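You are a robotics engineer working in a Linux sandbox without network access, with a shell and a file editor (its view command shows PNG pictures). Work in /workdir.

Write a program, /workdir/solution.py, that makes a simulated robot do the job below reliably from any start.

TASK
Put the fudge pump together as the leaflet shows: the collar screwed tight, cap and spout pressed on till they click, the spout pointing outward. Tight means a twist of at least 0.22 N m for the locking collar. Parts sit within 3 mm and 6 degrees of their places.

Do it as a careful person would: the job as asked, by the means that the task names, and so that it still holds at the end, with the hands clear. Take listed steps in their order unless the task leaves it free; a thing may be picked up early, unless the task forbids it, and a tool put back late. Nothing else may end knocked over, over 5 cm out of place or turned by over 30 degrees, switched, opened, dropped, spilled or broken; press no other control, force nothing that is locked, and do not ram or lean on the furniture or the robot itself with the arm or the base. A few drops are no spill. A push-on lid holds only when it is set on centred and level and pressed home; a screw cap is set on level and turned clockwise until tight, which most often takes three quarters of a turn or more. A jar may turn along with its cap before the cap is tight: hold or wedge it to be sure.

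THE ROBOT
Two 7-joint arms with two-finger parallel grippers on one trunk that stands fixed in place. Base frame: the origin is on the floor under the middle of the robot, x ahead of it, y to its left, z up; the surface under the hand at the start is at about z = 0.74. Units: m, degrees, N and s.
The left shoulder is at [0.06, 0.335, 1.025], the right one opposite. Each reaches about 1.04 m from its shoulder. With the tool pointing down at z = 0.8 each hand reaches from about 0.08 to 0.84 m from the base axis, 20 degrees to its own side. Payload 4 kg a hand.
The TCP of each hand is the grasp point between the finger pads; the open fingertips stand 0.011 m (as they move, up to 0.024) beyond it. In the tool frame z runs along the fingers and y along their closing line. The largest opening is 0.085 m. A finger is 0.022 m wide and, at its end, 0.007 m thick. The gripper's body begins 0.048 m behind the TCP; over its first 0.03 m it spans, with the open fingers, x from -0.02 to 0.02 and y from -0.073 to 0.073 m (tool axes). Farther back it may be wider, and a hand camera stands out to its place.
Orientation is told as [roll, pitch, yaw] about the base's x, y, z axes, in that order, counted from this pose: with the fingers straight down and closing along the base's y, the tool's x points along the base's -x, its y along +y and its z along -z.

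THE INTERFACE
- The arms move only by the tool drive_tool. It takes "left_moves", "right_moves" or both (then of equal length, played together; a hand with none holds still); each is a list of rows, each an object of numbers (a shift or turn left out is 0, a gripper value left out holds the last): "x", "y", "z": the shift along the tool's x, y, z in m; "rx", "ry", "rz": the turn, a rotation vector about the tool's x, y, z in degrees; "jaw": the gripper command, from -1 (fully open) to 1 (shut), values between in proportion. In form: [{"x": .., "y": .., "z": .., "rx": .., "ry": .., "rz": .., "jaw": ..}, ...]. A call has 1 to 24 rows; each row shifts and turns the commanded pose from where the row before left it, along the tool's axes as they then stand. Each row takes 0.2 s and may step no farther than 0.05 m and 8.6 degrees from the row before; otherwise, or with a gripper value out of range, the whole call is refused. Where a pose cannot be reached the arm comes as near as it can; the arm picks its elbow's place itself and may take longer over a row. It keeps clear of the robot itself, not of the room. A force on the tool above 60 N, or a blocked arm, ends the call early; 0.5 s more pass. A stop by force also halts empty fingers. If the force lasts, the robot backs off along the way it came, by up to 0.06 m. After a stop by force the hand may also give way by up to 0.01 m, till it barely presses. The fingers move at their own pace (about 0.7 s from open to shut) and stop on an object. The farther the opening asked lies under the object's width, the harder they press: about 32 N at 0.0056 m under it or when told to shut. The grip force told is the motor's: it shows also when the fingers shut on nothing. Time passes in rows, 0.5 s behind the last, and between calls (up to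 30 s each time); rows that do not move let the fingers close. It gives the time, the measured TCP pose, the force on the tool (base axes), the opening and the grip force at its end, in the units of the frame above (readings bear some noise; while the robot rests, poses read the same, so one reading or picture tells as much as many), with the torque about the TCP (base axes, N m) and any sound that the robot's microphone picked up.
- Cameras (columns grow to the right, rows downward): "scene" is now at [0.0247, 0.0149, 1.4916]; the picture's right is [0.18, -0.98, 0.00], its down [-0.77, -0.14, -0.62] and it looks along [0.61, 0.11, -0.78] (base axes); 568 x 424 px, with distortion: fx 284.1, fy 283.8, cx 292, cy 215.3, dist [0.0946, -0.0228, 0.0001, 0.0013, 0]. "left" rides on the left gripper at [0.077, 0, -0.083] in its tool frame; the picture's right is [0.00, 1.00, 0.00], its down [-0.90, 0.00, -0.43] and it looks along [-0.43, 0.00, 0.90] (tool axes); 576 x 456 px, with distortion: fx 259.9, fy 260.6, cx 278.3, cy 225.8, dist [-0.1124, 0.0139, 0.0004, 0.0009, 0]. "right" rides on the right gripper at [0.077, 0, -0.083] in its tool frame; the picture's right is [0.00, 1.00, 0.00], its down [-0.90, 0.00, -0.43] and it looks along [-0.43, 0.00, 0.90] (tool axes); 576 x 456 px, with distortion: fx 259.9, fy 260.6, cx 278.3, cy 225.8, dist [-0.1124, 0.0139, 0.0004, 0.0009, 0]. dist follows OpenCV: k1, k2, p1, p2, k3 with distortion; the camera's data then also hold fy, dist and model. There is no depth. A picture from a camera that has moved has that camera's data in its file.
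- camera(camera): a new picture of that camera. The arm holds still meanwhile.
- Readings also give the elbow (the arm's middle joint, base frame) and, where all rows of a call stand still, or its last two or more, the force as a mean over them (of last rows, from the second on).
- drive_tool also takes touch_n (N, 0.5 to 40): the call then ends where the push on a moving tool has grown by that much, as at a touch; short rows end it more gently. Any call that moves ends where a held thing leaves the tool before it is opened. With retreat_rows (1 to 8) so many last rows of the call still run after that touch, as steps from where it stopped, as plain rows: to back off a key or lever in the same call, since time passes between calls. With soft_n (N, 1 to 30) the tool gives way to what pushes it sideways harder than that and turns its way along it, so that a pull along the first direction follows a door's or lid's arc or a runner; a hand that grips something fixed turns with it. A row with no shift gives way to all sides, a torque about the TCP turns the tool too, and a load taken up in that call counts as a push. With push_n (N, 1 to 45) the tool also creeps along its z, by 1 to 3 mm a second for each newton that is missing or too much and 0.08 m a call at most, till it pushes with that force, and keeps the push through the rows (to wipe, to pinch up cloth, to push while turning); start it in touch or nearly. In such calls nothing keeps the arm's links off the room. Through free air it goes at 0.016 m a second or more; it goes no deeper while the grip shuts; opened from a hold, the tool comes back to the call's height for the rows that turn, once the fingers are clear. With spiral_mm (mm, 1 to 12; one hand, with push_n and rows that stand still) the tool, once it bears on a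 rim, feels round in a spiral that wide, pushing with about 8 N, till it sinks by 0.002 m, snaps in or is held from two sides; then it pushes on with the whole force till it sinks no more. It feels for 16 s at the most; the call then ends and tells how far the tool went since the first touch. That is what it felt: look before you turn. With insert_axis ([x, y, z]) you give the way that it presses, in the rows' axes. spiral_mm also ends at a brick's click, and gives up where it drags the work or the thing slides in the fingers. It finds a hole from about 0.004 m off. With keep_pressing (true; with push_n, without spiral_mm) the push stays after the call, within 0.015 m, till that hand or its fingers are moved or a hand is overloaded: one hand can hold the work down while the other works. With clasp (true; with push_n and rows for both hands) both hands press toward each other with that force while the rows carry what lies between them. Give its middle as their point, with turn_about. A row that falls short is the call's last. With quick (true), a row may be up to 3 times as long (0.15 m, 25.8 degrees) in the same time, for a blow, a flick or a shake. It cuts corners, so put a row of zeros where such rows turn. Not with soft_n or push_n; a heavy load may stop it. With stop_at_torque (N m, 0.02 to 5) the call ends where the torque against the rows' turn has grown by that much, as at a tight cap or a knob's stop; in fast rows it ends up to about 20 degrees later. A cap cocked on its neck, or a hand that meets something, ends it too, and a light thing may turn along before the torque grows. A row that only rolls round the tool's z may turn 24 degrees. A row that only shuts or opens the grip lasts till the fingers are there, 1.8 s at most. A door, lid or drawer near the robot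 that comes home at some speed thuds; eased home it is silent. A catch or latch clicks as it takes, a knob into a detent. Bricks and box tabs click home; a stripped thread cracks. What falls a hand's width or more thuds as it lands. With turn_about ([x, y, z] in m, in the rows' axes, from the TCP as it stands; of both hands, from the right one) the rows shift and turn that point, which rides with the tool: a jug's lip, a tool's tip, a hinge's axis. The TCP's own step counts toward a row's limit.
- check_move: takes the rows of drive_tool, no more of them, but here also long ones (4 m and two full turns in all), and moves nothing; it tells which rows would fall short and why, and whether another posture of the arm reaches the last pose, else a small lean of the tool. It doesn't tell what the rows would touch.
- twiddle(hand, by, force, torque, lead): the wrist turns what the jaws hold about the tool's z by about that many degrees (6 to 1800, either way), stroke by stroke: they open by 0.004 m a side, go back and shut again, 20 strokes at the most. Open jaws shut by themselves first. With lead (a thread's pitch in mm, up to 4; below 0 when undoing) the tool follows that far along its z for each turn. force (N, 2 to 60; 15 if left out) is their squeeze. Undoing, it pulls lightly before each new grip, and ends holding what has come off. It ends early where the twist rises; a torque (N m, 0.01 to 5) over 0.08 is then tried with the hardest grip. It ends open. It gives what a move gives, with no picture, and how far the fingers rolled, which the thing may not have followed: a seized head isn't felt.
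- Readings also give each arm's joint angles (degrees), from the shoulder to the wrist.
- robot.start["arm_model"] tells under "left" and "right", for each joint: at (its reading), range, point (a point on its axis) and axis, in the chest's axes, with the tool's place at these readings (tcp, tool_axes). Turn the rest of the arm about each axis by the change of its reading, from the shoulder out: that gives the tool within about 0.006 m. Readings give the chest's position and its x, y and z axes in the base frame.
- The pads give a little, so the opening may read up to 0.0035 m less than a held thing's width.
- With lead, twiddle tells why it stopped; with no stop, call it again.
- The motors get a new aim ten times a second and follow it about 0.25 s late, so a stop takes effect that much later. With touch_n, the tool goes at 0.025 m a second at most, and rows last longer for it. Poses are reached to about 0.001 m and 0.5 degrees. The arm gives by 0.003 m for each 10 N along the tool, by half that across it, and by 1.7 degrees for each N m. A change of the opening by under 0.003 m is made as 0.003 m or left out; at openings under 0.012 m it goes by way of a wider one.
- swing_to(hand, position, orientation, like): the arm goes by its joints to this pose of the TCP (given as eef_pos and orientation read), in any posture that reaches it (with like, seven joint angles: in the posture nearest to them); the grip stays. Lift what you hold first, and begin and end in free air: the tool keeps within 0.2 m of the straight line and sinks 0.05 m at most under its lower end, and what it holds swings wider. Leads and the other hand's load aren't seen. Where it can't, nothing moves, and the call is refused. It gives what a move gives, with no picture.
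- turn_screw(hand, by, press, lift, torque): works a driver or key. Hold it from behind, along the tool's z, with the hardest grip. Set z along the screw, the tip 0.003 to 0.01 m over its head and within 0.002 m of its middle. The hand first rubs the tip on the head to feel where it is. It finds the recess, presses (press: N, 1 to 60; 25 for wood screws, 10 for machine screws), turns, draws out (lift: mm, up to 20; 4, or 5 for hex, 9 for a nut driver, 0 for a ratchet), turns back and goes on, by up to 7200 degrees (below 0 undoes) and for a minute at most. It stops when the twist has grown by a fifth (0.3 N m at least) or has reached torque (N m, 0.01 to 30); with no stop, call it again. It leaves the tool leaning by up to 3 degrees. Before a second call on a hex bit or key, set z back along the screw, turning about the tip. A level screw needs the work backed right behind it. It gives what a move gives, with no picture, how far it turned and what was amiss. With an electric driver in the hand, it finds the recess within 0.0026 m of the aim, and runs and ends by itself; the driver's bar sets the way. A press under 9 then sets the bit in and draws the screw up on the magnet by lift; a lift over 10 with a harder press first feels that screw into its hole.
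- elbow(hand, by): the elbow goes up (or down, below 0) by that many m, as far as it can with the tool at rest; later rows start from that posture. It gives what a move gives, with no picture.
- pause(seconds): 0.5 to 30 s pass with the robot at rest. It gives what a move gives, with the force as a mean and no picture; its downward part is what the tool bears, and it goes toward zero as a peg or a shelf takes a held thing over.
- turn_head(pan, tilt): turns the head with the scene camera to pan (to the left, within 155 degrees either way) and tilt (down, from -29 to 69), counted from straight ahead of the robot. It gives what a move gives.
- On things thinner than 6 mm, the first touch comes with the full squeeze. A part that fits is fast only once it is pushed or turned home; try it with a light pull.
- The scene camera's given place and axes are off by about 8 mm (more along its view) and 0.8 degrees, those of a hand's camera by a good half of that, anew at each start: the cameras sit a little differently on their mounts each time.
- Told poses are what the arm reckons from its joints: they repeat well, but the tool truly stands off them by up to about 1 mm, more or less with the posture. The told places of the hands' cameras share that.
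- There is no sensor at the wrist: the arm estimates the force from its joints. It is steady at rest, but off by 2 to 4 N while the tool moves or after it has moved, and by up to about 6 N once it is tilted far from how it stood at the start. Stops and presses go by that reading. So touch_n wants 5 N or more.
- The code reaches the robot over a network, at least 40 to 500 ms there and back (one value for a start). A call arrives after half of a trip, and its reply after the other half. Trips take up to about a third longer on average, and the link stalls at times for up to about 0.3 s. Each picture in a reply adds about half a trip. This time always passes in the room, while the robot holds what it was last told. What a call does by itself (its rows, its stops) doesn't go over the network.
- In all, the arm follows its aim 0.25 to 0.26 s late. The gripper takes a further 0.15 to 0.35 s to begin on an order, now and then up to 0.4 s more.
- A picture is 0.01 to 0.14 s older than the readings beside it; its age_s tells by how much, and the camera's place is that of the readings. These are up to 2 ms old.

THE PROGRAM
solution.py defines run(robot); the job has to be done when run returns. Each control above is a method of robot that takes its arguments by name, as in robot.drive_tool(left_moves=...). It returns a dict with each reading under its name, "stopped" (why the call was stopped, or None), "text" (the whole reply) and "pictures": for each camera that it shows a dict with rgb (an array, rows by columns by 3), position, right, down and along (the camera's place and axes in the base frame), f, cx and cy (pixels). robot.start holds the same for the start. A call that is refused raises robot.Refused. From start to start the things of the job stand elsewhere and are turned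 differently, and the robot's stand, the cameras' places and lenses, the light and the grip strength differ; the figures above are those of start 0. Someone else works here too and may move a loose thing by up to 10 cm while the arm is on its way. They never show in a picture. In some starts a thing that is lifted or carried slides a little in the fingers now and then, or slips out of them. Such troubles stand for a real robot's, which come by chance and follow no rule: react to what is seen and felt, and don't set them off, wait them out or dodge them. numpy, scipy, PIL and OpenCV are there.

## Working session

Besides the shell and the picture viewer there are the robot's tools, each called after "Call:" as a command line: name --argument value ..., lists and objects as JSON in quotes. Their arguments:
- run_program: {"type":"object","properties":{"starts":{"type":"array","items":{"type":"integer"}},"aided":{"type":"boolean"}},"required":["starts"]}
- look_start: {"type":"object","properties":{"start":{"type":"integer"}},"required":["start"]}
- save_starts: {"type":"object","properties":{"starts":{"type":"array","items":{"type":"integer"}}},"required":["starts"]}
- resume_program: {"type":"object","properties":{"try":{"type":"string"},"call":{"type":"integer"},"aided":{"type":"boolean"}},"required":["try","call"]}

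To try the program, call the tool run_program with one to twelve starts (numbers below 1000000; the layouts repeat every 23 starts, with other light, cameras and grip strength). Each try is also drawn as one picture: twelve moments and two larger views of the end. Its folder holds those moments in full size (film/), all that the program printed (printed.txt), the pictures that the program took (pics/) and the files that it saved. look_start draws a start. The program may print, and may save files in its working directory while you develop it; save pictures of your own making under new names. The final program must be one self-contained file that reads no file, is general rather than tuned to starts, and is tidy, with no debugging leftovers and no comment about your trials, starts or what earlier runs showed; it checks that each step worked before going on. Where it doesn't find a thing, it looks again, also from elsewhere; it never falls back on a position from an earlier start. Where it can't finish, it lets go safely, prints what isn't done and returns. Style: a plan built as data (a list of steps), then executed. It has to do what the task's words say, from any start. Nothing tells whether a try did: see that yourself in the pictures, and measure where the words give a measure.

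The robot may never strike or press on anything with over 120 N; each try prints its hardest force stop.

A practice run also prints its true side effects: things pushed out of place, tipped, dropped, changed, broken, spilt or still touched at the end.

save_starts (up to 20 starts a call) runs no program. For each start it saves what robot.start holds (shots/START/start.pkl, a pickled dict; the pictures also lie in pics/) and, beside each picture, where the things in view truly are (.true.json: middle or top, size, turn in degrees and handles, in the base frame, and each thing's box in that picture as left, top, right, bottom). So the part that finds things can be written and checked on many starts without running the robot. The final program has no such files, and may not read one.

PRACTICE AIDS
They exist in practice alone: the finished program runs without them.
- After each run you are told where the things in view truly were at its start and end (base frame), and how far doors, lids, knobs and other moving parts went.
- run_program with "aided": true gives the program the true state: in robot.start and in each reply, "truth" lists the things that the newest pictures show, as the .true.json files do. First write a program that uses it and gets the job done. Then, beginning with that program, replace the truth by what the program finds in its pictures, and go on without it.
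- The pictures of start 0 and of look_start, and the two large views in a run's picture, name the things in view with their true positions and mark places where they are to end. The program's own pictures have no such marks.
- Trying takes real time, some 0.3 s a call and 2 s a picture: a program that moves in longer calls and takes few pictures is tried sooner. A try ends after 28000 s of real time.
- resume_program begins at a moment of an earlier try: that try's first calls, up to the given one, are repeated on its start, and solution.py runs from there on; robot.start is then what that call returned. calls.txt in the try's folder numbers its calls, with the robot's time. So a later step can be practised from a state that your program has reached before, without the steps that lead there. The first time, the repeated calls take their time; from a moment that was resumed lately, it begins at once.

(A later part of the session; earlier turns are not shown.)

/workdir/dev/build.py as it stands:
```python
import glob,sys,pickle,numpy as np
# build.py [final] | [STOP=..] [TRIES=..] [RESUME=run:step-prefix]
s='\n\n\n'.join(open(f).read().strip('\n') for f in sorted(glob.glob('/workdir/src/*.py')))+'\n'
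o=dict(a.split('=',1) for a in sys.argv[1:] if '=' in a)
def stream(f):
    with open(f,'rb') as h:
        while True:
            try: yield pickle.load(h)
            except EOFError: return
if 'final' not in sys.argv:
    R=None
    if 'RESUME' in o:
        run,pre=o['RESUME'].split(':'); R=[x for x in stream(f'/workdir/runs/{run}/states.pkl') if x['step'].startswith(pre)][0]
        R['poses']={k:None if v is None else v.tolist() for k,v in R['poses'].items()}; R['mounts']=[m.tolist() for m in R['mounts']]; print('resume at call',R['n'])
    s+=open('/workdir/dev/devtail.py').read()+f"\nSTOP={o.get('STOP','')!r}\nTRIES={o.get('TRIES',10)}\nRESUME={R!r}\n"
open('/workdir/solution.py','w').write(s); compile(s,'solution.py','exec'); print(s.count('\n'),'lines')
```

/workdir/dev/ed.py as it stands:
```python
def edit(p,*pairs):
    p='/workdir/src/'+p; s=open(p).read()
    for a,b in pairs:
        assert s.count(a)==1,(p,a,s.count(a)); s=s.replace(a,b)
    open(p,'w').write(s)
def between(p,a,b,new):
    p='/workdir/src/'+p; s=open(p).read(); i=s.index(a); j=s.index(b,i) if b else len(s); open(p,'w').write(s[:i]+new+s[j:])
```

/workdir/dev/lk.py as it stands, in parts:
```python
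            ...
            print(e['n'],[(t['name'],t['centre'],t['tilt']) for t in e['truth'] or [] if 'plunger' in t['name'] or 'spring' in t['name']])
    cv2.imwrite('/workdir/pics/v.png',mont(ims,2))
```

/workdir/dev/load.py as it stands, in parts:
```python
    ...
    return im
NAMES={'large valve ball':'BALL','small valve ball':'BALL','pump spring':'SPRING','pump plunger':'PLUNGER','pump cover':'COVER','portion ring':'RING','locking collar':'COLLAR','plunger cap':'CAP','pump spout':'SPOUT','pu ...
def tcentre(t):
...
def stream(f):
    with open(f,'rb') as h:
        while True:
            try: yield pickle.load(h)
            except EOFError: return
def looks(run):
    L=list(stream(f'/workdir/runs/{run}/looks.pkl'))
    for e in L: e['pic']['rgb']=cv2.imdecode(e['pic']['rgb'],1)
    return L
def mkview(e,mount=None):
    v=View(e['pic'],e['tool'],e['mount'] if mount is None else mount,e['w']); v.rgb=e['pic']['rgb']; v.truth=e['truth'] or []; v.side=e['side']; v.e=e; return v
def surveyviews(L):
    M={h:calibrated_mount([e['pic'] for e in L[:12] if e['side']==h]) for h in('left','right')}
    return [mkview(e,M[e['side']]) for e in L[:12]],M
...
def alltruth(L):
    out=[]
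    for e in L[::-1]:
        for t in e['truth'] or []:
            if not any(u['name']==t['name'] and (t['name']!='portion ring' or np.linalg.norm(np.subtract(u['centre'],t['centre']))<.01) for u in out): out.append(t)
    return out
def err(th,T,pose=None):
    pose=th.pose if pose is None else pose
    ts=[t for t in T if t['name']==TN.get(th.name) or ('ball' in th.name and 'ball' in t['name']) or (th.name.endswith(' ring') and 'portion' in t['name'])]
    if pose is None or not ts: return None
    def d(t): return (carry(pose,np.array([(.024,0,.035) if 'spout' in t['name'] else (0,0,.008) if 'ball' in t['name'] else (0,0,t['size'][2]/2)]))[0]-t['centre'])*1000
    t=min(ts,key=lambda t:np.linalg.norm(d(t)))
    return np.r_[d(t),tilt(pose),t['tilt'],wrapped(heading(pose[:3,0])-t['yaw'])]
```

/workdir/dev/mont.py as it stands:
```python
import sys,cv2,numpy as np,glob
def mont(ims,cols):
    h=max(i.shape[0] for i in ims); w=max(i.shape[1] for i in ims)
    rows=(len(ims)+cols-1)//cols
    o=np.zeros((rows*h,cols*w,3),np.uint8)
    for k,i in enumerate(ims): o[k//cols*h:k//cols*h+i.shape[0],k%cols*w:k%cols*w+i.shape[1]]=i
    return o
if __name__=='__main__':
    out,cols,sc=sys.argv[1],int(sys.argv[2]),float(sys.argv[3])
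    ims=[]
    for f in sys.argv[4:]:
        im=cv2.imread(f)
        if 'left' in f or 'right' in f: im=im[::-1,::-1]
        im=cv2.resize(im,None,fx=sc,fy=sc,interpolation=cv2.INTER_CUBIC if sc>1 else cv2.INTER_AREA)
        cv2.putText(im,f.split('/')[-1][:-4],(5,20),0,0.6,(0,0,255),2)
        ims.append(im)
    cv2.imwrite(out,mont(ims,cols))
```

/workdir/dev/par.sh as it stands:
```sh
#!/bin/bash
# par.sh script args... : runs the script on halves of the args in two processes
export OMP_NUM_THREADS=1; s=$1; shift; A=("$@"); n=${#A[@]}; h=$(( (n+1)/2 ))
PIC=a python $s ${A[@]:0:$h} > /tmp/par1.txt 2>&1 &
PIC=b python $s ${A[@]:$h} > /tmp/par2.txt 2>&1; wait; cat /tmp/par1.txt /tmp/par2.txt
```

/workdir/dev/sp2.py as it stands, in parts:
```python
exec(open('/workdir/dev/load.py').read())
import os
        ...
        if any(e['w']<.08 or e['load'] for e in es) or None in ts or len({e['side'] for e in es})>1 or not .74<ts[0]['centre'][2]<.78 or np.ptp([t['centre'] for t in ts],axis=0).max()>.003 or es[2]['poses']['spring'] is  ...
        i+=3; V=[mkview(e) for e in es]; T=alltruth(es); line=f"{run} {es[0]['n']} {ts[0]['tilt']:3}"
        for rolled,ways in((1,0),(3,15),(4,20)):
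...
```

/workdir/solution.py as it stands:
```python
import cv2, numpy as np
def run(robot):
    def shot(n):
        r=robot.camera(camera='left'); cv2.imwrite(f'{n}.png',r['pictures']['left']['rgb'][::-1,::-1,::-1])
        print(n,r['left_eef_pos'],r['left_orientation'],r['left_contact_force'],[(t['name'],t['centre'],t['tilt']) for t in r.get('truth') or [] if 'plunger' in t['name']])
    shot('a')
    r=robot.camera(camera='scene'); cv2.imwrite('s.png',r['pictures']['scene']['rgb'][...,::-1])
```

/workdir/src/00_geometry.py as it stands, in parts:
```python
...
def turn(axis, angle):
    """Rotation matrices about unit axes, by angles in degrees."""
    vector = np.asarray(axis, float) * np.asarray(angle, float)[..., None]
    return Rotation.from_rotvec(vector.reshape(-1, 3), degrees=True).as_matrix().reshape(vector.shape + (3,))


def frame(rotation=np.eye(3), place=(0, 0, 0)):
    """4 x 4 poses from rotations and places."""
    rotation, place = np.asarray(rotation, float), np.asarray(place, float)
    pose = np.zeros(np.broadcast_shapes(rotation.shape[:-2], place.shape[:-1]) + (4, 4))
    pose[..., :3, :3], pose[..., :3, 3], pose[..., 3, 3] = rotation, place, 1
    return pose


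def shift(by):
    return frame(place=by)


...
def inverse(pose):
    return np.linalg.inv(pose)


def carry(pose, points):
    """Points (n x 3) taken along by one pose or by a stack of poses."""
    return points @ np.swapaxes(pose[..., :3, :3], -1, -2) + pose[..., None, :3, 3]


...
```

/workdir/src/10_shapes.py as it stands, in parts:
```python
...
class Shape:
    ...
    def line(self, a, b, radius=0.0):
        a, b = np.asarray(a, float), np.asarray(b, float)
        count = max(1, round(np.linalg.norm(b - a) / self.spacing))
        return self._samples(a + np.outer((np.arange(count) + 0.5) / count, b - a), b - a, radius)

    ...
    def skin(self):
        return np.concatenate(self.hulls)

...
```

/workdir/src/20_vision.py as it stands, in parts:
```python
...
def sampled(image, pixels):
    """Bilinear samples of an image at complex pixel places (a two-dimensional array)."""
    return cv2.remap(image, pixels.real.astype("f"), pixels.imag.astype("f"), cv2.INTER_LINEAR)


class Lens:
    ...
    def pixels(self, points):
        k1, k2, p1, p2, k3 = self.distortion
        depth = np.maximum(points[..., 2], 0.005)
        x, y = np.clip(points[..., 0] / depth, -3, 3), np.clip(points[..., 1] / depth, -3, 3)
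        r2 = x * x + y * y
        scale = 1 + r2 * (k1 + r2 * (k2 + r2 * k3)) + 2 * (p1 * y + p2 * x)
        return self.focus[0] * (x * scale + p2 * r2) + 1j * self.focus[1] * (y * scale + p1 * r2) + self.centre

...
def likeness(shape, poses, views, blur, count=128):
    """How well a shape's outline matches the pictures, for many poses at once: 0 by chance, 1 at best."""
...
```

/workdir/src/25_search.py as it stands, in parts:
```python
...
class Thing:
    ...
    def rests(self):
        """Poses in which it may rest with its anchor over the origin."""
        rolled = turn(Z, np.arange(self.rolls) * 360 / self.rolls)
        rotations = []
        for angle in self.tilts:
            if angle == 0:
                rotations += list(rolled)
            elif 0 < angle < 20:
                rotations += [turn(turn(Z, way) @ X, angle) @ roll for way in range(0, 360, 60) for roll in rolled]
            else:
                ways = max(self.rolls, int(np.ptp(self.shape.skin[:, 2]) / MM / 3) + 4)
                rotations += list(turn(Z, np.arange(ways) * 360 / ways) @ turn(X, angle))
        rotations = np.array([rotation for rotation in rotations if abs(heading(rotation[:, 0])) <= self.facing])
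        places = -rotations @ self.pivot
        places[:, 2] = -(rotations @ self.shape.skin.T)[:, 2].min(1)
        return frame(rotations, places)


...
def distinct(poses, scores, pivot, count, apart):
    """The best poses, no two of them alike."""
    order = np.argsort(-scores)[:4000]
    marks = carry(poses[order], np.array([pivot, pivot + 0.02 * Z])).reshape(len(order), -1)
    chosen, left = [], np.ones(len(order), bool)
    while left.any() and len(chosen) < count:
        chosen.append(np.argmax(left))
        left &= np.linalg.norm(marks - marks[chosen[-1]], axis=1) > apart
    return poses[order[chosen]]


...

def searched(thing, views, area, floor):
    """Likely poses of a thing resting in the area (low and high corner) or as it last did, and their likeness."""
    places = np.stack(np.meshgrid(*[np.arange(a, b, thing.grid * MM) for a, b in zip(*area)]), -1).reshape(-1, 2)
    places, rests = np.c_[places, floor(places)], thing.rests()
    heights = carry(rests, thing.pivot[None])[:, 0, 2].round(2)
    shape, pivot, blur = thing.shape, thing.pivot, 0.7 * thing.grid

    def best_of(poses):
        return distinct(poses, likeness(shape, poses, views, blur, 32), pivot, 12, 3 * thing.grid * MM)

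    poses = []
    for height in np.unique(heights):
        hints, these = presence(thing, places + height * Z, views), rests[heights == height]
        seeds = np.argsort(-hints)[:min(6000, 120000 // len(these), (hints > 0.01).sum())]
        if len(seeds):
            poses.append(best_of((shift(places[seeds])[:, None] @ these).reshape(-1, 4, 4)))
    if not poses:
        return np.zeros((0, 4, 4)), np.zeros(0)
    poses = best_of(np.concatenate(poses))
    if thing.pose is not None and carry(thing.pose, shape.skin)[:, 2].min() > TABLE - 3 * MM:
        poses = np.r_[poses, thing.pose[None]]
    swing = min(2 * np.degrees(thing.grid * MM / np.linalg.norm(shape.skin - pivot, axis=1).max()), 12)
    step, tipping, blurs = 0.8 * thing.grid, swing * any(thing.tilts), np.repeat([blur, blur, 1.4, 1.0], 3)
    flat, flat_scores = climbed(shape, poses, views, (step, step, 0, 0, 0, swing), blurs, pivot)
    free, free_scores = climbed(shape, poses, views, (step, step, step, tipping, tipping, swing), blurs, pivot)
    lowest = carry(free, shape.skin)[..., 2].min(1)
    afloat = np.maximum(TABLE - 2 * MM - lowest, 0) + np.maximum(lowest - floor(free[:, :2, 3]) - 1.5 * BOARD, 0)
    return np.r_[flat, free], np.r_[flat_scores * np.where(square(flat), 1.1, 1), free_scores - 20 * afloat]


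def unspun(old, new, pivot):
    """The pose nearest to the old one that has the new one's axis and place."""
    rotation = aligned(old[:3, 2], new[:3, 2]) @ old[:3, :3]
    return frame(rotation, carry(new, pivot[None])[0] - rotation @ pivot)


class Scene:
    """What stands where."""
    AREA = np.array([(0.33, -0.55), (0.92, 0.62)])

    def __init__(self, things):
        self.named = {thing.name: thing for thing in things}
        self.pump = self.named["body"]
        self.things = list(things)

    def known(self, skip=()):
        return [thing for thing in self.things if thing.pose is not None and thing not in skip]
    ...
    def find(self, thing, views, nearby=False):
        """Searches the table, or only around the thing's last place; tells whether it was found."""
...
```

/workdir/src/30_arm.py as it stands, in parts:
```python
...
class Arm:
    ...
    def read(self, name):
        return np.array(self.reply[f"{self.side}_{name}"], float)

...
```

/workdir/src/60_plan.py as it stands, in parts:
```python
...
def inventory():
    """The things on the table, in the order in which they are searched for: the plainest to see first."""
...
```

```bash
cd /workdir && cat > dev/sp3.py <<'E'
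exec(open('/workdir/dev/load.py').read())
import os,inspect
src=open('/workdir/src/25_search.py').read(); fs=src[src.index('def searched'):src.index('def unspun')]
def variant(count,keep,two):
    s=fs
    if two: s=s.replace('''        return distinct(poses, likeness(shape, poses, views, blur, 32), pivot, 12, 3 * thing.grid * MM)''','''        poses = poses[np.argsort(-likeness(shape, poses, views, blur, 32))[:2000]]
        return distinct(poses, likeness(shape, poses, views, blur, 128), pivot, 12, 3 * thing.grid * MM)''')
    exec(s.replace('blur, 32',f'blur, {count}').replace('pivot, 12,',f'pivot, {keep},'),globals())
def rests2(self,rolled,ways):
    R=list(turn(Z,np.arange(3)*120))+[turn(Z,w)@turn(X,90)@turn(Z,r) for w in np.arange(0,180 if rolled>1 else 360,180/ways if rolled>1 else 18) for r in np.arange(rolled)*360/rolled]
    R=np.array(R); places=-R@self.pivot; places[:,2]=-(R@self.shape.skin.T)[:,2].min(1); return frame(R,places)
out=[]; rng=np.random.default_rng(0)
VAR=[(32,12,0,1,0),(32,12,1,1,0),(32,12,0,3,15),(32,12,1,3,15),(32,24,1,1,0)]
for run in sys.argv[1:]:
    L=[e for e in stream(f'/workdir/runs/{run}/looks.pkl') if 'spring' in e['step']]
    for e in L: e['pic']['rgb']=cv2.imdecode(e['pic']['rgb'],1)
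    i=0
    while i+3<=len(L):
        es=L[i:i+3]; ts=[next((t for t in e['truth'] or [] if t['name']=='pump spring'),None) for e in es]
        if any(e['w']<.08 or e['load'] for e in es) or None in ts or len({e['side'] for e in es})>1 or not .74<ts[0]['centre'][2]<.78 or np.ptp([t['centre'] for t in ts],axis=0).max()>.003 or es[2]['poses']['spring'] is None or np.linalg.norm(es[2]['poses']['spring'][:2,3]-ts[0]['centre'][:2])>.1: i+=1; continue
        i+=3
        if ts[0]['tilt']!=90: continue
        V=[mkview(e) for e in es]; T=alltruth(es); line=f"{run} {es[0]['n']}"; offs=rng.normal(size=(4,3))*(.008,.008,0)
        for count,keep,two,rolled,ways in VAR:
            variant(count,keep,two); line+=' |'
            for o in offs:
                S=Scene(inventory()); th=S.named['spring']
                for t in S.things: t.pose=es[-1]['poses'].get(t.name)
                th.pose=shift(np.r_[ts[0]['centre'][:2],0.7]+o)
                th.rests=lambda: rests2(th,rolled,ways)
                ok=S.find(th,V,True); e=err(th,T)
                line+=f' {np.linalg.norm(e[:2]):2.0f}'+('u' if e[3]<45 else '')
        print(line,flush=True)
E
time dev/par.sh dev/sp3.py 021_start27 021_start39 028_start1051 029_start1051 029_start16 029_start4 030_start3001 030_start4
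```

```text
021_start27 182 |  2  2  2  2 |  2  2  2  2 |  2  2  2  2 |  2  2  2  2 |  2  2  2  2
021_start39 187 | 28  4 28 28 | 28 28 28 28 |  0  0  0  0 |  0  0  0  0 |  4  4  4  2
028_start1051 194 |  2  2  2  2 |  2  2  2  2 | 40  0  0  0 |  0  0  0  0 |  2  1  2  1
028_start1051 342 |  0  0  0  0 |  0  0  0  0 |  1  1  1  1 |  1  1  1  1 |  0  0  0  0
028_start1051 354 |  1  1  1  1 |  1  1  1  1 |  2  2  2  2 |  2  3  2  2 |  1  1  1  1
029_start1051 200 |  0  0  0  0 |  0  0  0  0 |  0  0  1  1 |  0  0  0  0 |  0  0  0  0
029_start16 202 |  1  1  1  1 |  1  1  1  1 |  1  1  1  1 |  1  1  1  1 |  1  1  2  1
030_start3001 277 |  2  2  2  2 |  2  2  2  2 |  2  2  2  2 |  2  2  2  2 |  2  2  2  2
030_start3001 290 |  4  4  4  4 |  4  4  4  4 |  4  2  4  3 |  4  4  4  4 |  4  4  4  4
030_start3001 441 |  1  6  6  6 |  1  2  3  6 |  3  3  3  3 |  3  3  3  3 |  6  2  6  6
030_start3001 525 |  2  3  4  3 |  3  3  4  3 |  4  4  4  0 |  4  4  4  4 |  3  3  3  3
030_start4 183 |  3  3  3  3 |  3  3  3  3 |  3  1  1  1 |  3  4  1  1 |  3  3  3  3
real	2m48.752s
user	5m4.530s
sys	0m0.852s
```

```bash
cd /workdir && python - <<'E'
exec(open('/workdir/dev/ed.py').read())
edit('25_search.py',
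('''                ways = max(self.rolls, int(np.ptp(self.shape.skin[:, 2]) / MM / 3) + 4)
                rotations += list(turn(Z, np.arange(ways) * 360 / ways) @ turn(X, angle))
''','''                ways = max(self.rolls, int(np.ptp(self.shape.skin[:, 2]) / MM / 3) + 5)
                lying = turn(Z, np.arange(ways) * 360 / ways) @ turn(X, angle)
                rotations += [way @ roll for way in lying for roll in (rolled if self.wiry else rolled[:1])]
'''),
('''        return distinct(poses, likeness(shape, poses, views, blur, 32), pivot, 12, 3 * thing.grid * MM)
''','''        poses = poses[np.argsort(-likeness(shape, poses, views, blur, 32))[:3000]]
        return distinct(poses, likeness(shape, poses, views, blur), pivot, 12, 3 * thing.grid * MM)
'''),
('order = np.argsort(-scores)[:4000]','order = np.argsort(-scores)'))
E
sed -e 's/^VAR=.*/VAR=[(0,0,0,0,0)]/; s/variant(count,keep,two); //; s/th.rests=lambda.*/pass/' dev/sp3.py > dev/sp4.py; dev/par.sh dev/sp4.py 021_start27 021_start39 028_start1051 029_start1051 029_start16 029_start4 030_start3001 030_start4; cat dev/s2.py
```

```text
021_start27 182 |  2  2  2  2
021_start39 187 |  0  0  0  0
028_start1051 194 |  1  1  1  1
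028_start1051 342 |  1  1  1  1
028_start1051 354 |  1  1  1  1
029_start1051 200 |  2  2  2  2
029_start16 202 |  1  1  1  1
030_start3001 277 |  2  2  2  2
030_start3001 290 |  4  4  4  4
030_start3001 441 |  3  3  3  3
030_start3001 525 |  4  2  4  4
030_start4 183 |  3  3  3  3
exec(open('/workdir/dev/load.py').read())
import os
os.makedirs('/workdir/dev/poses',exist_ok=True)
for run in sys.argv[1:]:
    L=looks(run); V,M=surveyviews(L); S=Scene(inventory()); T=alltruth(L); out=[]
    for th in S.things:
        ok=S.find(th,V); e=err(th,T)
        if not ok: out.append(f'{th.name} MISSING')
        elif e is not None and (np.abs(e[:3]).max()>2 or abs(e[3]-e[4])>3 and 'ball' not in th.name): out.append(f'{th.name} {e.round(1)}')
    print(run,rss(),'; '.join(out),flush=True)
    pickle.dump(dict(poses={t.name:t.pose for t in S.things},truth=T,mounts=M),open(f'/workdir/dev/poses/{int(run.split("start")[1])%23}.pkl','wb'))
    del V,L
```

```bash
cd /workdir && python - <<'E'
exec(open('/workdir/dev/load.py').read())
ims=[]
for run in ('030_start3001','030_start2990'):
    L=looks(run)[:12]; V,M=surveyviews(L)
    xs=np.arange(1.1,0.1,-.003); ys=np.arange(.9,-.9,-.003); G=np.stack(np.meshgrid(xs,ys,[TABLE],indexing='ij'),-1)[:,:,0]
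    acc=[]
    for v in V:
        l=carry(inverse(v.pose),G.reshape(-1,3)); px=v.lens.pixels(l).reshape(G.shape[:2]); ok=v.at(~v.hand,px)&(np.abs(l[:,:2]).max(1)<1.5*l[:,2]).reshape(G.shape[:2])
        im=sampled(v.rgb,px).astype('f'); im[~ok]=np.nan; acc.append(im)
    im=np.nan_to_num(np.nanmedian(acc,0)).astype(np.uint8)[...,::-1].copy()
    for x in(.2,.3,.4,.9,1.): r=int((1.1-x)/.003); cv2.line(im,(0,r),(30,r),(0,0,255)); cv2.putText(im,str(x),(32,r+4),0,.4,(0,0,255))
    for y in(-.6,0,.6): c=int((.9-y)/.003); cv2.line(im,(c,0),(c,20),(0,0,255)); cv2.putText(im,str(y),(c,32),0,.4,(0,0,255))
    ims.append(im)
cv2.imwrite('pics/v.png',np.vstack(ims))
E
```

```text
<stdin>:10: RuntimeWarning: All-NaN slice encountered
```

View /workdir/pics/v.png

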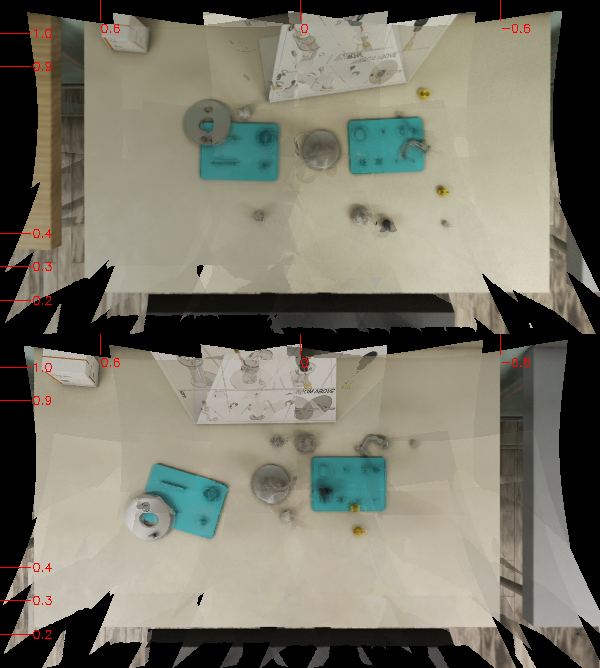

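```bash
cd /workdir && sed -i 's/AREA = np.array(\[(0.33, -0.55), (0.92, 0.62)\])/AREA = np.array([(0.25, -0.55), (0.92, 0.62)])/' src/25_search.py && cp -r dev/poses /tmp/poses_old && R=$(ls runs | grep -E '^(018|019)_' | tr '\n' ' ') && echo $R && time timeout 570 dev/par.sh dev/s2.py $R
```

```text
018_start0 018_start1 018_start10 018_start11 018_start2 018_start3 018_start4 018_start5 018_start6 018_start7 018_start8 018_start9 019_start12 019_start13 019_start14 019_start15 019_start16 019_start17 019_start18 019_start19 019_start20 019_start21 019_start22
real	9m30.006s
user	0m0.003s
sys	0m0.003s
```

```bash
cd /workdir && pkill -f dev/s2.py; cat /tmp/par1.txt /tmp/par2.txt
```

```text
018_start0 [249, 249] spout [ -0.4   1.7   1.6  96.9 101.   -0.6]; first ball [ -5.8   2.4  -1.2   0.    0.  147.5]; second ball [ -2.1  -0.5   0.7   0.    0.  151.4]
018_start1 [252, 252] spring [  1.2   2.   -0.2   0.    0.  155.5]
018_start10 [252, 252] spring [ 0.6  2.5  0.6  0.   0.  39.6]
018_start11 [255, 255] spout [  0.6   1.2   2.6  98.3 101.    0.1]; first ball [  -3.1    1.4    0.8    0.     0.  -179.7]
018_start2 [255, 255] spring [  -0.2   -2.2   -0.1    0.     0.  -169.7]
018_start3 [255, 255] second ball [-2.6  0.1  0.8  0.   0.   5. ]
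018_start4 [255, 255] spout [  0.9  -1.   -1.4  99.7 103.    4.9]; first ball [  -2.2   -0.3    0.9    0.     0.  -100.9]; second ball [ -1.7   2.8  -1.3   0.    0.  151.4]
018_start5 [255, 255] second ball [-2.1  0.5  0.7  0.   0.  53.1]
018_start6 [256, 256] first ball [ -2.5  -1.   -1.2   0.    0.  -95.3]; second ball [ -3.1   0.7   0.8   0.    0.  -28.2]
018_start7 [257, 257] first ball [ -1.4  -2.1  -1.1   0.    0.  105.7]
019_start12 [242, 242] spring [ 1.1  2.9 -0.2  0.   0.  23.1]; first ball [-2.4 -1.8 -1.2  0.   0.   5.1]; second ball [  0.7   2.2   0.8   0.    0.  122.4]
019_start13 [246, 246] first ball [-3.1 -1.7 -1.   0.   0.  18.5]; second ball [ -2.    0.1   0.8   0.    0.  -96.1]
019_start14 [246, 250] second ball [  -2.    -1.4    0.7    0.     0.  -102.8]
019_start15 [247, 251] first ball [  -1.3   -2.6   -1.2    0.     0.  -155.1]; second ball [ 2.1 -0.   0.7  0.   0.  98.5]
019_start16 [247, 251] second ball [ -3.1   0.7   0.8   0.    0.  -56.3]
019_start17 [228, 251] 
019_start18 [221, 251] spout [ -0.2   0.3   0.  105.1 101.   -0.3]
019_start19 [227, 254] spout [  0.6   0.2  -1.2 104.2 101.   -2.1]
019_start20 [219, 254] second ball [  1.5   3.1   0.8   0.    0.  152.1]
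019_start21 [219, 254] cover [ 0.4  0.7 -2.2  8.7 10.  -0.3]
```

```bash
cd /workdir && python dev/build.py final && python dev/lint.py; python dev/build.py; cat dev/sumr.py
```

```text
1810 lines
unused def run
undefined set()
long []
1905 lines
import re,sys,collections,numpy as np
D=collections.defaultdict(list)
for l in open('/tmp/o.txt'):
    m=re.match(r'(\d+) (.{20}) \[(.*)\] tilt (\d+) (\d+) yaw (\S+) s (\S+) next (\S+) (\S+)s',l)
    if m: D[m[2]].append([*map(float,m[3].split()),abs(int(m[4])-int(m[5])),abs(int(m[6])),float(m[7]),float(m[8]),float(m[9])])
np.set_printoptions(precision=2,suppress=True,linewidth=200)
for k,v in D.items():
    v=np.array(v); g=np.linalg.norm(v[:,:3],axis=1)<(5 if 'leaf' not in k else 15); w=v[g]
    print(k,f'{g.sum()}/{len(v)}','mean',w[:,:3].mean(0),'sd',w[:,:3].std(0),'tilt',w[:,3].max(),'yaw',w[:,4].max(),'smin %.2f margin %.2f t %.1f'%(w[:,5].min(),(w[:,5]-w[:,6]).min(),w[:,7].mean()))
```

Call:
run_program --starts '[3002,3003,3004,3005,3006,3007,3008,3009,3010,3011,3012,2994]' --aided true

```text
start 3002: the program ran to its end; ended at 2014 s after 1056 calls; force stops 0; side effects: none; picture: runs/032_start3002/film.png
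truly, at the start (base frame, m): large valve ball middle [0.495, 0.003, 0.749], turned -13.0 degrees; pump spring middle [0.753, -0.073, 0.765], turned 79.0 degrees; pump plunger middle [0.768, 0.179, 0.752], turned -85.0 degrees; pump cover middle [0.65, 0.309, 0.762], turned -72.0 degrees; portion ring middle [0.466, -0.199, 0.747], turned 127.0 degrees; portion ring middle [0.497, -0.277, 0.747], turned -68.0 degrees; small valve ball middle [0.587, -0.405, 0.747], turned -132.0 degrees; locking collar middle [0.52, -0.068, 0.757], turned 60.0 degrees; plunger cap middle [0.645, -0.407, 0.757], turned -97.0 degrees; pump spout middle [0.674, -0.274, 0.762], turned -26.0 degrees; small drying board middle [0.65, -0.245, 0.772], turned -90.0 degrees; pump body middle [0.65, -0.012, 0.798], turned -90.0 degrees; large drying board middle [0.59, 0.228, 0.751], turned -90.0 degrees
truly, at the end (base frame, m): pump plunger middle [0.654, 0.001, 0.871], turned -110.0 degrees; pump cover middle [0.653, -0.005, 0.849], turned -92.0 degrees; portion ring middle [0.654, 0.0, 0.899], turned 115.0 degrees; portion ring middle [0.654, 0.0, 0.885], turned -21.0 degrees; small valve ball middle [0.652, -0.046, 0.841], turned 143.0 degrees; locking collar middle [0.654, 0.0, 0.861], turned 26.0 degrees; plunger cap middle [0.654, 0.001, 0.932], turned -40.0 degrees; pump spout middle [0.651, -0.07, 0.879], turned -93.0 degrees; large drying board middle [0.59, 0.228, 0.751], turned -90.0 degrees
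put the first ring on: something has been moved
The pump is put together.

start 3003: the program ran to its end; ended at 1749 s after 1122 calls; force stops 0; side effects: none; picture: runs/032_start3003/film.png
truly, at the start (base frame, m): large valve ball middle [0.581, -0.249, 0.757], turned 0.0 degrees; pump spring middle [0.633, 0.138, 0.765], turned -67.0 degrees; pump plunger middle [0.443, 0.231, 0.799], turned -123.0 degrees; pump cover middle [0.751, 0.382, 0.759], turned -118.0 degrees; portion ring middle [0.508, 0.091, 0.747], turned 120.0 degrees; portion ring middle [0.772, -0.219, 0.747], turned -74.0 degrees; small valve ball middle [0.735, 0.029, 0.747], turned 92.0 degrees; locking collar middle [0.776, -0.146, 0.757], turned 5.0 degrees; plunger cap middle [0.483, -0.084, 0.757], turned -129.0 degrees; pump spout middle [0.726, -0.266, 0.752], turned -67.0 degrees; small drying board middle [0.637, -0.167, 0.772], turned -86.0 degrees; pump body middle [0.65, 0.038, 0.798], turned -90.0 degrees; large drying board middle [0.664, 0.295, 0.751], turned -93.0 degrees
truly, at the end (base frame, m): pump cover middle [0.657, 0.051, 0.849], turned -98.0 degrees; locking collar middle [0.657, 0.057, 0.861], turned -37.0 degrees; plunger cap middle [0.658, 0.057, 0.932], turned 161.0 degrees; pump spout middle [0.647, -0.012, 0.879], turned -99.0 degrees; large drying board middle [0.664, 0.295, 0.751], turned -93.0 degrees
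put the spring in: something has been moved
screw the collar on tight: the collar is not seen in its place
The pump is put together.

start 3004: the program ran to its end; ended at 1791 s after 1140 calls; force stops 0; side effects: none; picture: runs/032_start3004/film.png
truly, at the start (base frame, m): large valve ball middle [0.493, 0.011, 0.749], turned -101.0 degrees; pump spring middle [0.759, 0.235, 0.765], turned -8.0 degrees; pump plunger middle [0.537, 0.103, 0.799], turned 9.0 degrees; pump cover middle [0.601, 0.425, 0.765], turned -57.0 degrees; portion ring middle [0.76, -0.321, 0.747], turned -145.0 degrees; portion ring middle [0.497, -0.099, 0.747], turned -16.0 degrees; small valve ball middle [0.723, -0.003, 0.747], turned 133.0 degrees; locking collar middle [0.625, -0.026, 0.763], turned -126.0 degrees; plunger cap middle [0.661, -0.153, 0.764], turned -136.0 degrees; pump spout middle [0.799, -0.201, 0.751], turned 49.0 degrees; pump body middle [0.65, 0.088, 0.798], turned -90.0 degrees; large drying board middle [0.596, 0.363, 0.751], turned -110.0 degrees; small drying board middle [0.65, -0.145, 0.772], turned -90.0 degrees; fudge pump leaflet middle [0.908, 0.144, 0.873], turned -94.0 degrees
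truly, at the end (base frame, m): pump cover middle [0.653, 0.095, 0.849], turned -90.0 degrees; portion ring middle [0.653, 0.1, 0.885], turned 5.0 degrees; portion ring middle [0.653, 0.101, 0.899], turned 31.0 degrees; locking collar middle [0.653, 0.101, 0.861], turned -166.0 degrees; plunger cap middle [0.653, 0.1, 0.932], turned 97.0 degrees; pump spout middle [0.652, 0.031, 0.879], turned -91.0 degrees; large drying board middle [0.596, 0.363, 0.751], turned -110.0 degrees
put the first ring on: the arm was stopped on its way: stopped (right): the held thing left the tool
press the spout on, pointing outward: the arm was stopped on its way: stopped (right): the held thing left the tool
The pump is put together.

start 3005: the program ran to its end; ended at 1859 s after 1257 calls; force stops 0; side effects: none; picture: runs/032_start3005/film.png
truly, at the start (base frame, m): large valve ball middle [0.475, -0.089, 0.749], turned 134.0 degrees; pump spring middle [0.814, 0.056, 0.765], turned 172.0 degrees; pump plunger middle [0.556, 0.194, 0.799], turned 168.0 degrees; pump cover middle [0.667, 0.449, 0.759], turned 63.0 degrees; portion ring middle [0.695, -0.138, 0.755], turned 159.0 degrees; portion ring middle [0.802, -0.261, 0.753], turned 44.0 degrees; small valve ball middle [0.558, 0.03, 0.747], turned -89.0 degrees; locking collar middle [0.682, -0.227, 0.765], turned -168.0 degrees; plunger cap middle [0.585, -0.134, 0.757], turned 56.0 degrees; pump spout middle [0.58, -0.035, 0.751], turned -174.0 degrees; small drying board middle [0.717, -0.19, 0.772], turned -90.0 degrees; pump body middle [0.7, 0.038, 0.798], turned -90.0 degrees
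truly, at the end (base frame, m): pump cover middle [0.703, 0.044, 0.849], turned -91.0 degrees; pump spout middle [0.701, -0.019, 0.879], turned -92.0 degrees
put the first ring on: the arm was stopped on its way: stopped (left): the held thing left the tool
press the spout on, pointing outward: the arm was stopped on its way: stopped (right): the held thing left the tool
The pump is put together.

start 3006: the program ran to its end; ended at 1673 s after 1162 calls; force stops 0; side effects: none; picture: runs/032_start3006/film.png
truly, at the start (base frame, m): large valve ball middle [0.669, -0.248, 0.757], turned 136.0 degrees; pump spring middle [0.801, 0.211, 0.756], turned 57.0 degrees; pump plunger middle [0.461, 0.197, 0.799], turned -130.0 degrees; pump cover middle [0.726, 0.407, 0.763], turned -10.0 degrees; portion ring middle [0.646, -0.129, 0.755], turned -119.0 degrees; portion ring middle [0.605, -0.312, 0.752], turned 121.0 degrees; small valve ball middle [0.618, -0.361, 0.747], turned 28.0 degrees; locking collar middle [0.717, -0.375, 0.757], turned -170.0 degrees; plunger cap middle [0.813, -0.238, 0.757], turned 121.0 degrees; pump spout middle [0.511, -0.108, 0.751], turned -93.0 degrees; pump body middle [0.65, 0.038, 0.798], turned -90.0 degrees; large drying board middle [0.692, 0.326, 0.751], turned -91.0 degrees; small drying board middle [0.65, -0.195, 0.772], turned -90.0 degrees
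truly, at the end (base frame, m): pump cover middle [0.654, 0.044, 0.849], turned -93.0 degrees; portion ring middle [0.655, 0.05, 0.885], turned -128.0 degrees; locking collar middle [0.654, 0.05, 0.861], turned 152.0 degrees; plunger cap middle [0.654, 0.05, 0.932], turned 165.0 degrees; pump spout middle [0.651, -0.02, 0.879], turned -93.0 degrees
The pump is put together.

start 3007: the program ran to its end; ended at 1689 s after 1077 calls; force stops 0; side effects: none; picture: runs/032_start3007/film.png
truly, at the start (base frame, m): large valve ball middle [0.553, -0.356, 0.749], turned 107.0 degrees; pump spring middle [0.751, 0.184, 0.765], turned 92.0 degrees; pump plunger middle [0.551, 0.118, 0.799], turned 8.0 degrees; pump cover middle [0.551, 0.411, 0.762], turned 2.0 degrees; portion ring middle [0.528, 0.018, 0.747], turned 89.0 degrees; portion ring middle [0.562, -0.263, 0.752], turned -45.0 degrees; small valve ball middle [0.67, -0.077, 0.761], turned -63.0 degrees; locking collar middle [0.769, 0.006, 0.757], turned 173.0 degrees; plunger cap middle [0.896, -0.179, 0.757], turned 95.0 degrees; pump spout middle [0.675, -0.308, 0.752], turned 124.0 degrees; pump body middle [0.65, 0.088, 0.798], turned -90.0 degrees; large drying board middle [0.563, 0.31, 0.751], turned -104.0 degrees; small drying board middle [0.64, -0.161, 0.772], turned -86.0 degrees
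truly, at the end (base frame, m): pump cover middle [0.653, 0.095, 0.849], turned -91.0 degrees; portion ring middle [0.653, 0.101, 0.885], turned 10.0 degrees; portion ring middle [0.653, 0.101, 0.899], turned -12.0 degrees; locking collar middle [0.653, 0.1, 0.861], turned 145.0 degrees; plunger cap middle [0.652, 0.101, 0.932], turned 109.0 degrees; pump spout middle [0.652, 0.03, 0.879], turned -91.0 degrees; large drying board middle [0.563, 0.31, 0.751], turned -104.0 degrees
The pump is put together.

start 3008: the program ran to its end; ended at 1680 s after 1071 calls; force stops 0; side effects: none; picture: runs/032_start3008/film.png
truly, at the start (base frame, m): large valve ball middle [0.768, -0.424, 0.749], turned -36.0 degrees; pump spring middle [0.574, 0.043, 0.765], turned 17.0 degrees; pump plunger middle [0.782, -0.113, 0.799], turned -33.0 degrees; pump cover middle [0.514, 0.308, 0.761], turned -139.0 degrees; portion ring middle [0.494, -0.185, 0.747], turned 44.0 degrees; portion ring middle [0.619, -0.207, 0.755], turned -149.0 degrees; small valve ball middle [0.628, -0.376, 0.755], turned -119.0 degrees; locking collar middle [0.78, 0.032, 0.757], turned 70.0 degrees; plunger cap middle [0.505, -0.073, 0.757], turned -99.0 degrees; pump spout middle [0.649, -0.454, 0.751], turned -151.0 degrees; large drying board middle [0.592, 0.214, 0.751], turned -73.0 degrees; small drying board middle [0.634, -0.3, 0.772], turned -93.0 degrees; pump body middle [0.65, -0.062, 0.798], turned -90.0 degrees
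truly, at the end (base frame, m): pump plunger middle [0.652, -0.045, 0.871], turned -117.0 degrees; pump cover middle [0.653, -0.052, 0.849], turned -93.0 degrees; portion ring middle [0.653, -0.045, 0.899], turned 68.0 degrees; portion ring middle [0.652, -0.045, 0.885], turned 152.0 degrees; small valve ball middle [0.65, -0.091, 0.841], turned 162.0 degrees; locking collar middle [0.653, -0.045, 0.861], turned 26.0 degrees; plunger cap middle [0.652, -0.045, 0.932], turned -154.0 degrees; pump spout middle [0.648, -0.115, 0.879], turned -94.0 degrees; small drying board middle [0.634, -0.3, 0.772], turned -93.0 degrees; large drying board middle [0.592, 0.214, 0.751], turned -73.0 degrees
press the spout on, pointing outward: the arm was stopped on its way: stopped (right): the held thing left the tool
The pump is put together.

start 3009: the program ran to its end; ended at 1698 s after 1088 calls; force stops 0; side effects: none; picture: runs/032_start3009/film.png
truly, at the start (base frame, m): large valve ball middle [0.747, 0.111, 0.749], turned -143.0 degrees; pump spring middle [0.755, 0.198, 0.765], turned -119.0 degrees; pump plunger middle [0.526, 0.163, 0.799], turned -114.0 degrees; pump cover middle [0.579, 0.365, 0.761], turned 0.0 degrees; portion ring middle [0.481, -0.252, 0.747], turned 15.0 degrees; portion ring middle [0.806, -0.169, 0.747], turned -54.0 degrees; small valve ball middle [0.535, -0.011, 0.747], turned -145.0 degrees; locking collar middle [0.752, 0.037, 0.757], turned 11.0 degrees; plunger cap middle [0.446, 0.048, 0.757], turned 125.0 degrees; pump spout middle [0.669, -0.36, 0.751], turned -138.0 degrees; small drying board middle [0.65, -0.195, 0.772], turned -90.0 degrees; pump body middle [0.65, 0.038, 0.798], turned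 -90.0 degrees; large drying board middle [0.65, 0.285, 0.751], turned -90.0 degrees; fudge pump leaflet middle [0.895, 0.098, 0.873], turned -90.0 degrees
truly, at the end (base frame, m): pump cover middle [0.655, 0.05, 0.849], turned -96.0 degrees; portion ring middle [0.655, 0.057, 0.899], turned 50.0 degrees; portion ring middle [0.655, 0.057, 0.885], turned -39.0 degrees; locking collar middle [0.655, 0.057, 0.861], turned -57.0 degrees; plunger cap middle [0.655, 0.057, 0.932], turned 135.0 degrees; pump spout middle [0.648, -0.013, 0.879], turned -96.0 degrees; large drying board middle [0.65, 0.285, 0.751], turned -90.0 degrees
The pump is put together.

start 3010: the program ran to its end; ended at 2024 s after 1029 calls; force stops 0; side effects: none; picture: runs/032_start3010/film.png
truly, at the start (base frame, m): large valve ball middle [0.698, -0.199, 0.757], turned 165.0 degrees; pump spring middle [0.689, 0.085, 0.765], turned 14.0 degrees; pump plunger middle [0.552, -0.018, 0.799], turned -169.0 degrees; pump cover middle [0.544, 0.289, 0.763], turned -11.0 degrees; portion ring middle [0.538, -0.092, 0.747], turned 28.0 degrees; portion ring middle [0.697, -0.353, 0.755], turned -68.0 degrees; small valve ball middle [0.676, -0.455, 0.747], turned -155.0 degrees; locking collar middle [0.52, -0.452, 0.757], turned -94.0 degrees; plunger cap middle [0.765, -0.008, 0.757], turned 18.0 degrees; pump spout middle [0.613, -0.256, 0.755], turned 164.0 degrees; large drying board middle [0.542, 0.192, 0.751], turned -79.0 degrees; pump body middle [0.65, -0.062, 0.798], turned -90.0 degrees; small drying board middle [0.704, -0.309, 0.772], turned -87.0 degrees
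truly, at the end (base frame, m): pump cover middle [0.651, -0.054, 0.849], turned -90.0 degrees; small valve ball middle [0.652, -0.094, 0.841], turned 94.0 degrees; locking collar middle [0.652, -0.048, 0.861], turned 165.0 degrees; plunger cap middle [0.652, -0.048, 0.932], turned -1.0 degrees; pump spout middle [0.651, -0.118, 0.879], turned -91.0 degrees; large drying board middle [0.542, 0.192, 0.751], turned -79.0 degrees
The pump is put together.

start 3011: the program ran to its end; ended at 1495 s after 814 calls; force stops 0; side effects: none; picture: runs/032_start3011/film.png
truly, at the start (base frame, m): large valve ball middle [0.635, -0.094, 0.757], turned 155.0 degrees; pump spring middle [0.408, 0.293, 0.765], turned 51.0 degrees; pump plunger middle [0.55, 0.133, 0.799], turned 115.0 degrees; pump cover middle [0.725, 0.546, 0.761], turned -140.0 degrees; portion ring middle [0.755, -0.154, 0.747], turned -36.0 degrees; portion ring middle [0.62, 0.05, 0.755], turned 1.0 degrees; small valve ball middle [0.633, 0.09, 0.747], turned 100.0 degrees; locking collar middle [0.48, -0.234, 0.757], turned -156.0 degrees; plunger cap middle [0.848, -0.066, 0.757], turned -99.0 degrees; pump spout middle [0.734, -0.042, 0.755], turned 79.0 degrees; pump body middle [0.65, 0.188, 0.798], turned -90.0 degrees; large drying board middle [0.677, 0.439, 0.751], turned -87.0 degrees; small drying board middle [0.628, -0.05, 0.772], turned -90.0 degrees
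truly, at the end (base frame, m): large valve ball middle [0.65, 0.2, 0.764], turned 39.0 degrees; pump spring middle [0.408, 0.293, 0.765], turned 51.0 degrees; pump plunger middle [0.55, 0.133, 0.799], turned 115.0 degrees; pump cover middle [0.725, 0.546, 0.761], turned -140.0 degrees; portion ring middle [0.755, -0.154, 0.747], turned -36.0 degrees; portion ring middle [0.62, 0.05, 0.755], turned 1.0 degrees; small valve ball middle [0.633, 0.09, 0.747], turned 100.0 degrees; locking collar middle [0.48, -0.234, 0.757], turned -156.0 degrees; plunger cap middle [0.848, -0.066, 0.757], turned -99.0 degrees; pump spout middle [0.734, -0.042, 0.755], turned 79.0 degrees; large drying board middle [0.677, 0.439, 0.751], turned -87.0 degrees
drop the other valve ball in: something has been moved
drop the other valve ball in: something has been moved
drop the other valve ball in: the second ball is not to be seen
drop the other valve ball in: the second ball is not to be seen
drop the other valve ball in: the second ball is not to be seen
drop the other valve ball in: the second ball is not to be seen
drop the other valve ball in: the second ball is not to be seen
drop the other valve ball in: the second ball is not to be seen
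drop the other valve ball in: the second ball is not to be seen
drop the other valve ball in: the second ball is not to be seen
Not done: drop the other valve ball in; put the spring in; put the plunger in; make room round the pump; put the cover on; screw the collar on tight; put the first ring on; put the second ring on; press the cap on; press the spout on, pointing outward

start 3012: the program ran to its end; ended at 1629 s after 1094 calls; force stops 0; side effects: none; picture: runs/032_start3012/film.png
truly, at the start (base frame, m): large valve ball middle [0.585, 0.094, 0.749], turned 9.0 degrees; pump spring middle [0.464, -0.006, 0.765], turned -109.0 degrees; pump plunger middle [0.493, 0.103, 0.799], turned -162.0 degrees; pump cover middle [0.644, 0.353, 0.761], turned -106.0 degrees; portion ring middle [0.493, -0.147, 0.747], turned 172.0 degrees; portion ring middle [0.68, -0.191, 0.755], turned -109.0 degrees; small valve ball middle [0.58, -0.392, 0.747], turned -87.0 degrees; locking collar middle [0.697, -0.357, 0.762], turned 139.0 degrees; plunger cap middle [0.504, -0.07, 0.757], turned -116.0 degrees; pump spout middle [0.779, -0.034, 0.751], turned -121.0 degrees; small drying board middle [0.684, -0.227, 0.772], turned -92.0 degrees; pump body middle [0.65, -0.012, 0.798], turned -90.0 degrees; large drying board middle [0.697, 0.252, 0.751], turned -84.0 degrees
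truly, at the end (base frame, m): pump plunger middle [0.652, 0.002, 0.871], turned 124.0 degrees; pump cover middle [0.652, -0.003, 0.849], turned -94.0 degrees; portion ring middle [0.652, 0.003, 0.899], turned -169.0 degrees; portion ring middle [0.652, 0.003, 0.885], turned -23.0 degrees; small valve ball middle [0.649, -0.043, 0.841], turned -123.0 degrees; locking collar middle [0.652, 0.003, 0.861], turned 98.0 degrees; plunger cap middle [0.652, 0.002, 0.932], turned 164.0 degrees; pump spout middle [0.647, -0.067, 0.879], turned -94.0 degrees
The pump is put together.

start 2994: the program ran to its end; ended at 1728 s after 1146 calls; force stops 0; side effects: none; picture: runs/032_start2994/film.png
truly, at the start (base frame, m): large valve ball middle [0.476, -0.07, 0.749], turned -161.0 degrees; pump spring middle [0.537, 0.135, 0.756], turned 164.0 degrees; pump plunger middle [0.47, 0.259, 0.807], turned -121.0 degrees; pump cover middle [0.572, 0.446, 0.758], turned 115.0 degrees; portion ring middle [0.519, 0.046, 0.747], turned 64.0 degrees; portion ring middle [0.447, 0.018, 0.747], turned 86.0 degrees; small valve ball middle [0.709, -0.239, 0.755], turned 106.0 degrees; locking collar middle [0.797, -0.181, 0.757], turned 16.0 degrees; plunger cap middle [0.754, -0.033, 0.757], turned 30.0 degrees; pump spout middle [0.755, -0.31, 0.756], turned -160.0 degrees; large drying board middle [0.565, 0.303, 0.751], turned -105.0 degrees; pump body middle [0.65, 0.038, 0.798], turned -90.0 degrees; small drying board middle [0.65, -0.195, 0.772], turned -90.0 degrees
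truly, at the end (base frame, m): pump cover middle [0.651, 0.045, 0.849], turned -91.0 degrees; portion ring middle [0.651, 0.05, 0.885], turned -4.0 degrees; portion ring middle [0.651, 0.05, 0.899], turned 92.0 degrees; small valve ball middle [0.651, 0.004, 0.841], turned 22.0 degrees; locking collar middle [0.652, 0.05, 0.861], turned 105.0 degrees; plunger cap middle [0.651, 0.05, 0.932], turned 156.0 degrees; pump spout middle [0.651, -0.02, 0.879], turned -90.0 degrees; large drying board middle [0.565, 0.303, 0.751], turned -105.0 degrees
press the cap on: the arm was stopped on its way: stopped (right): the held thing left the tool
The pump is put together.
```

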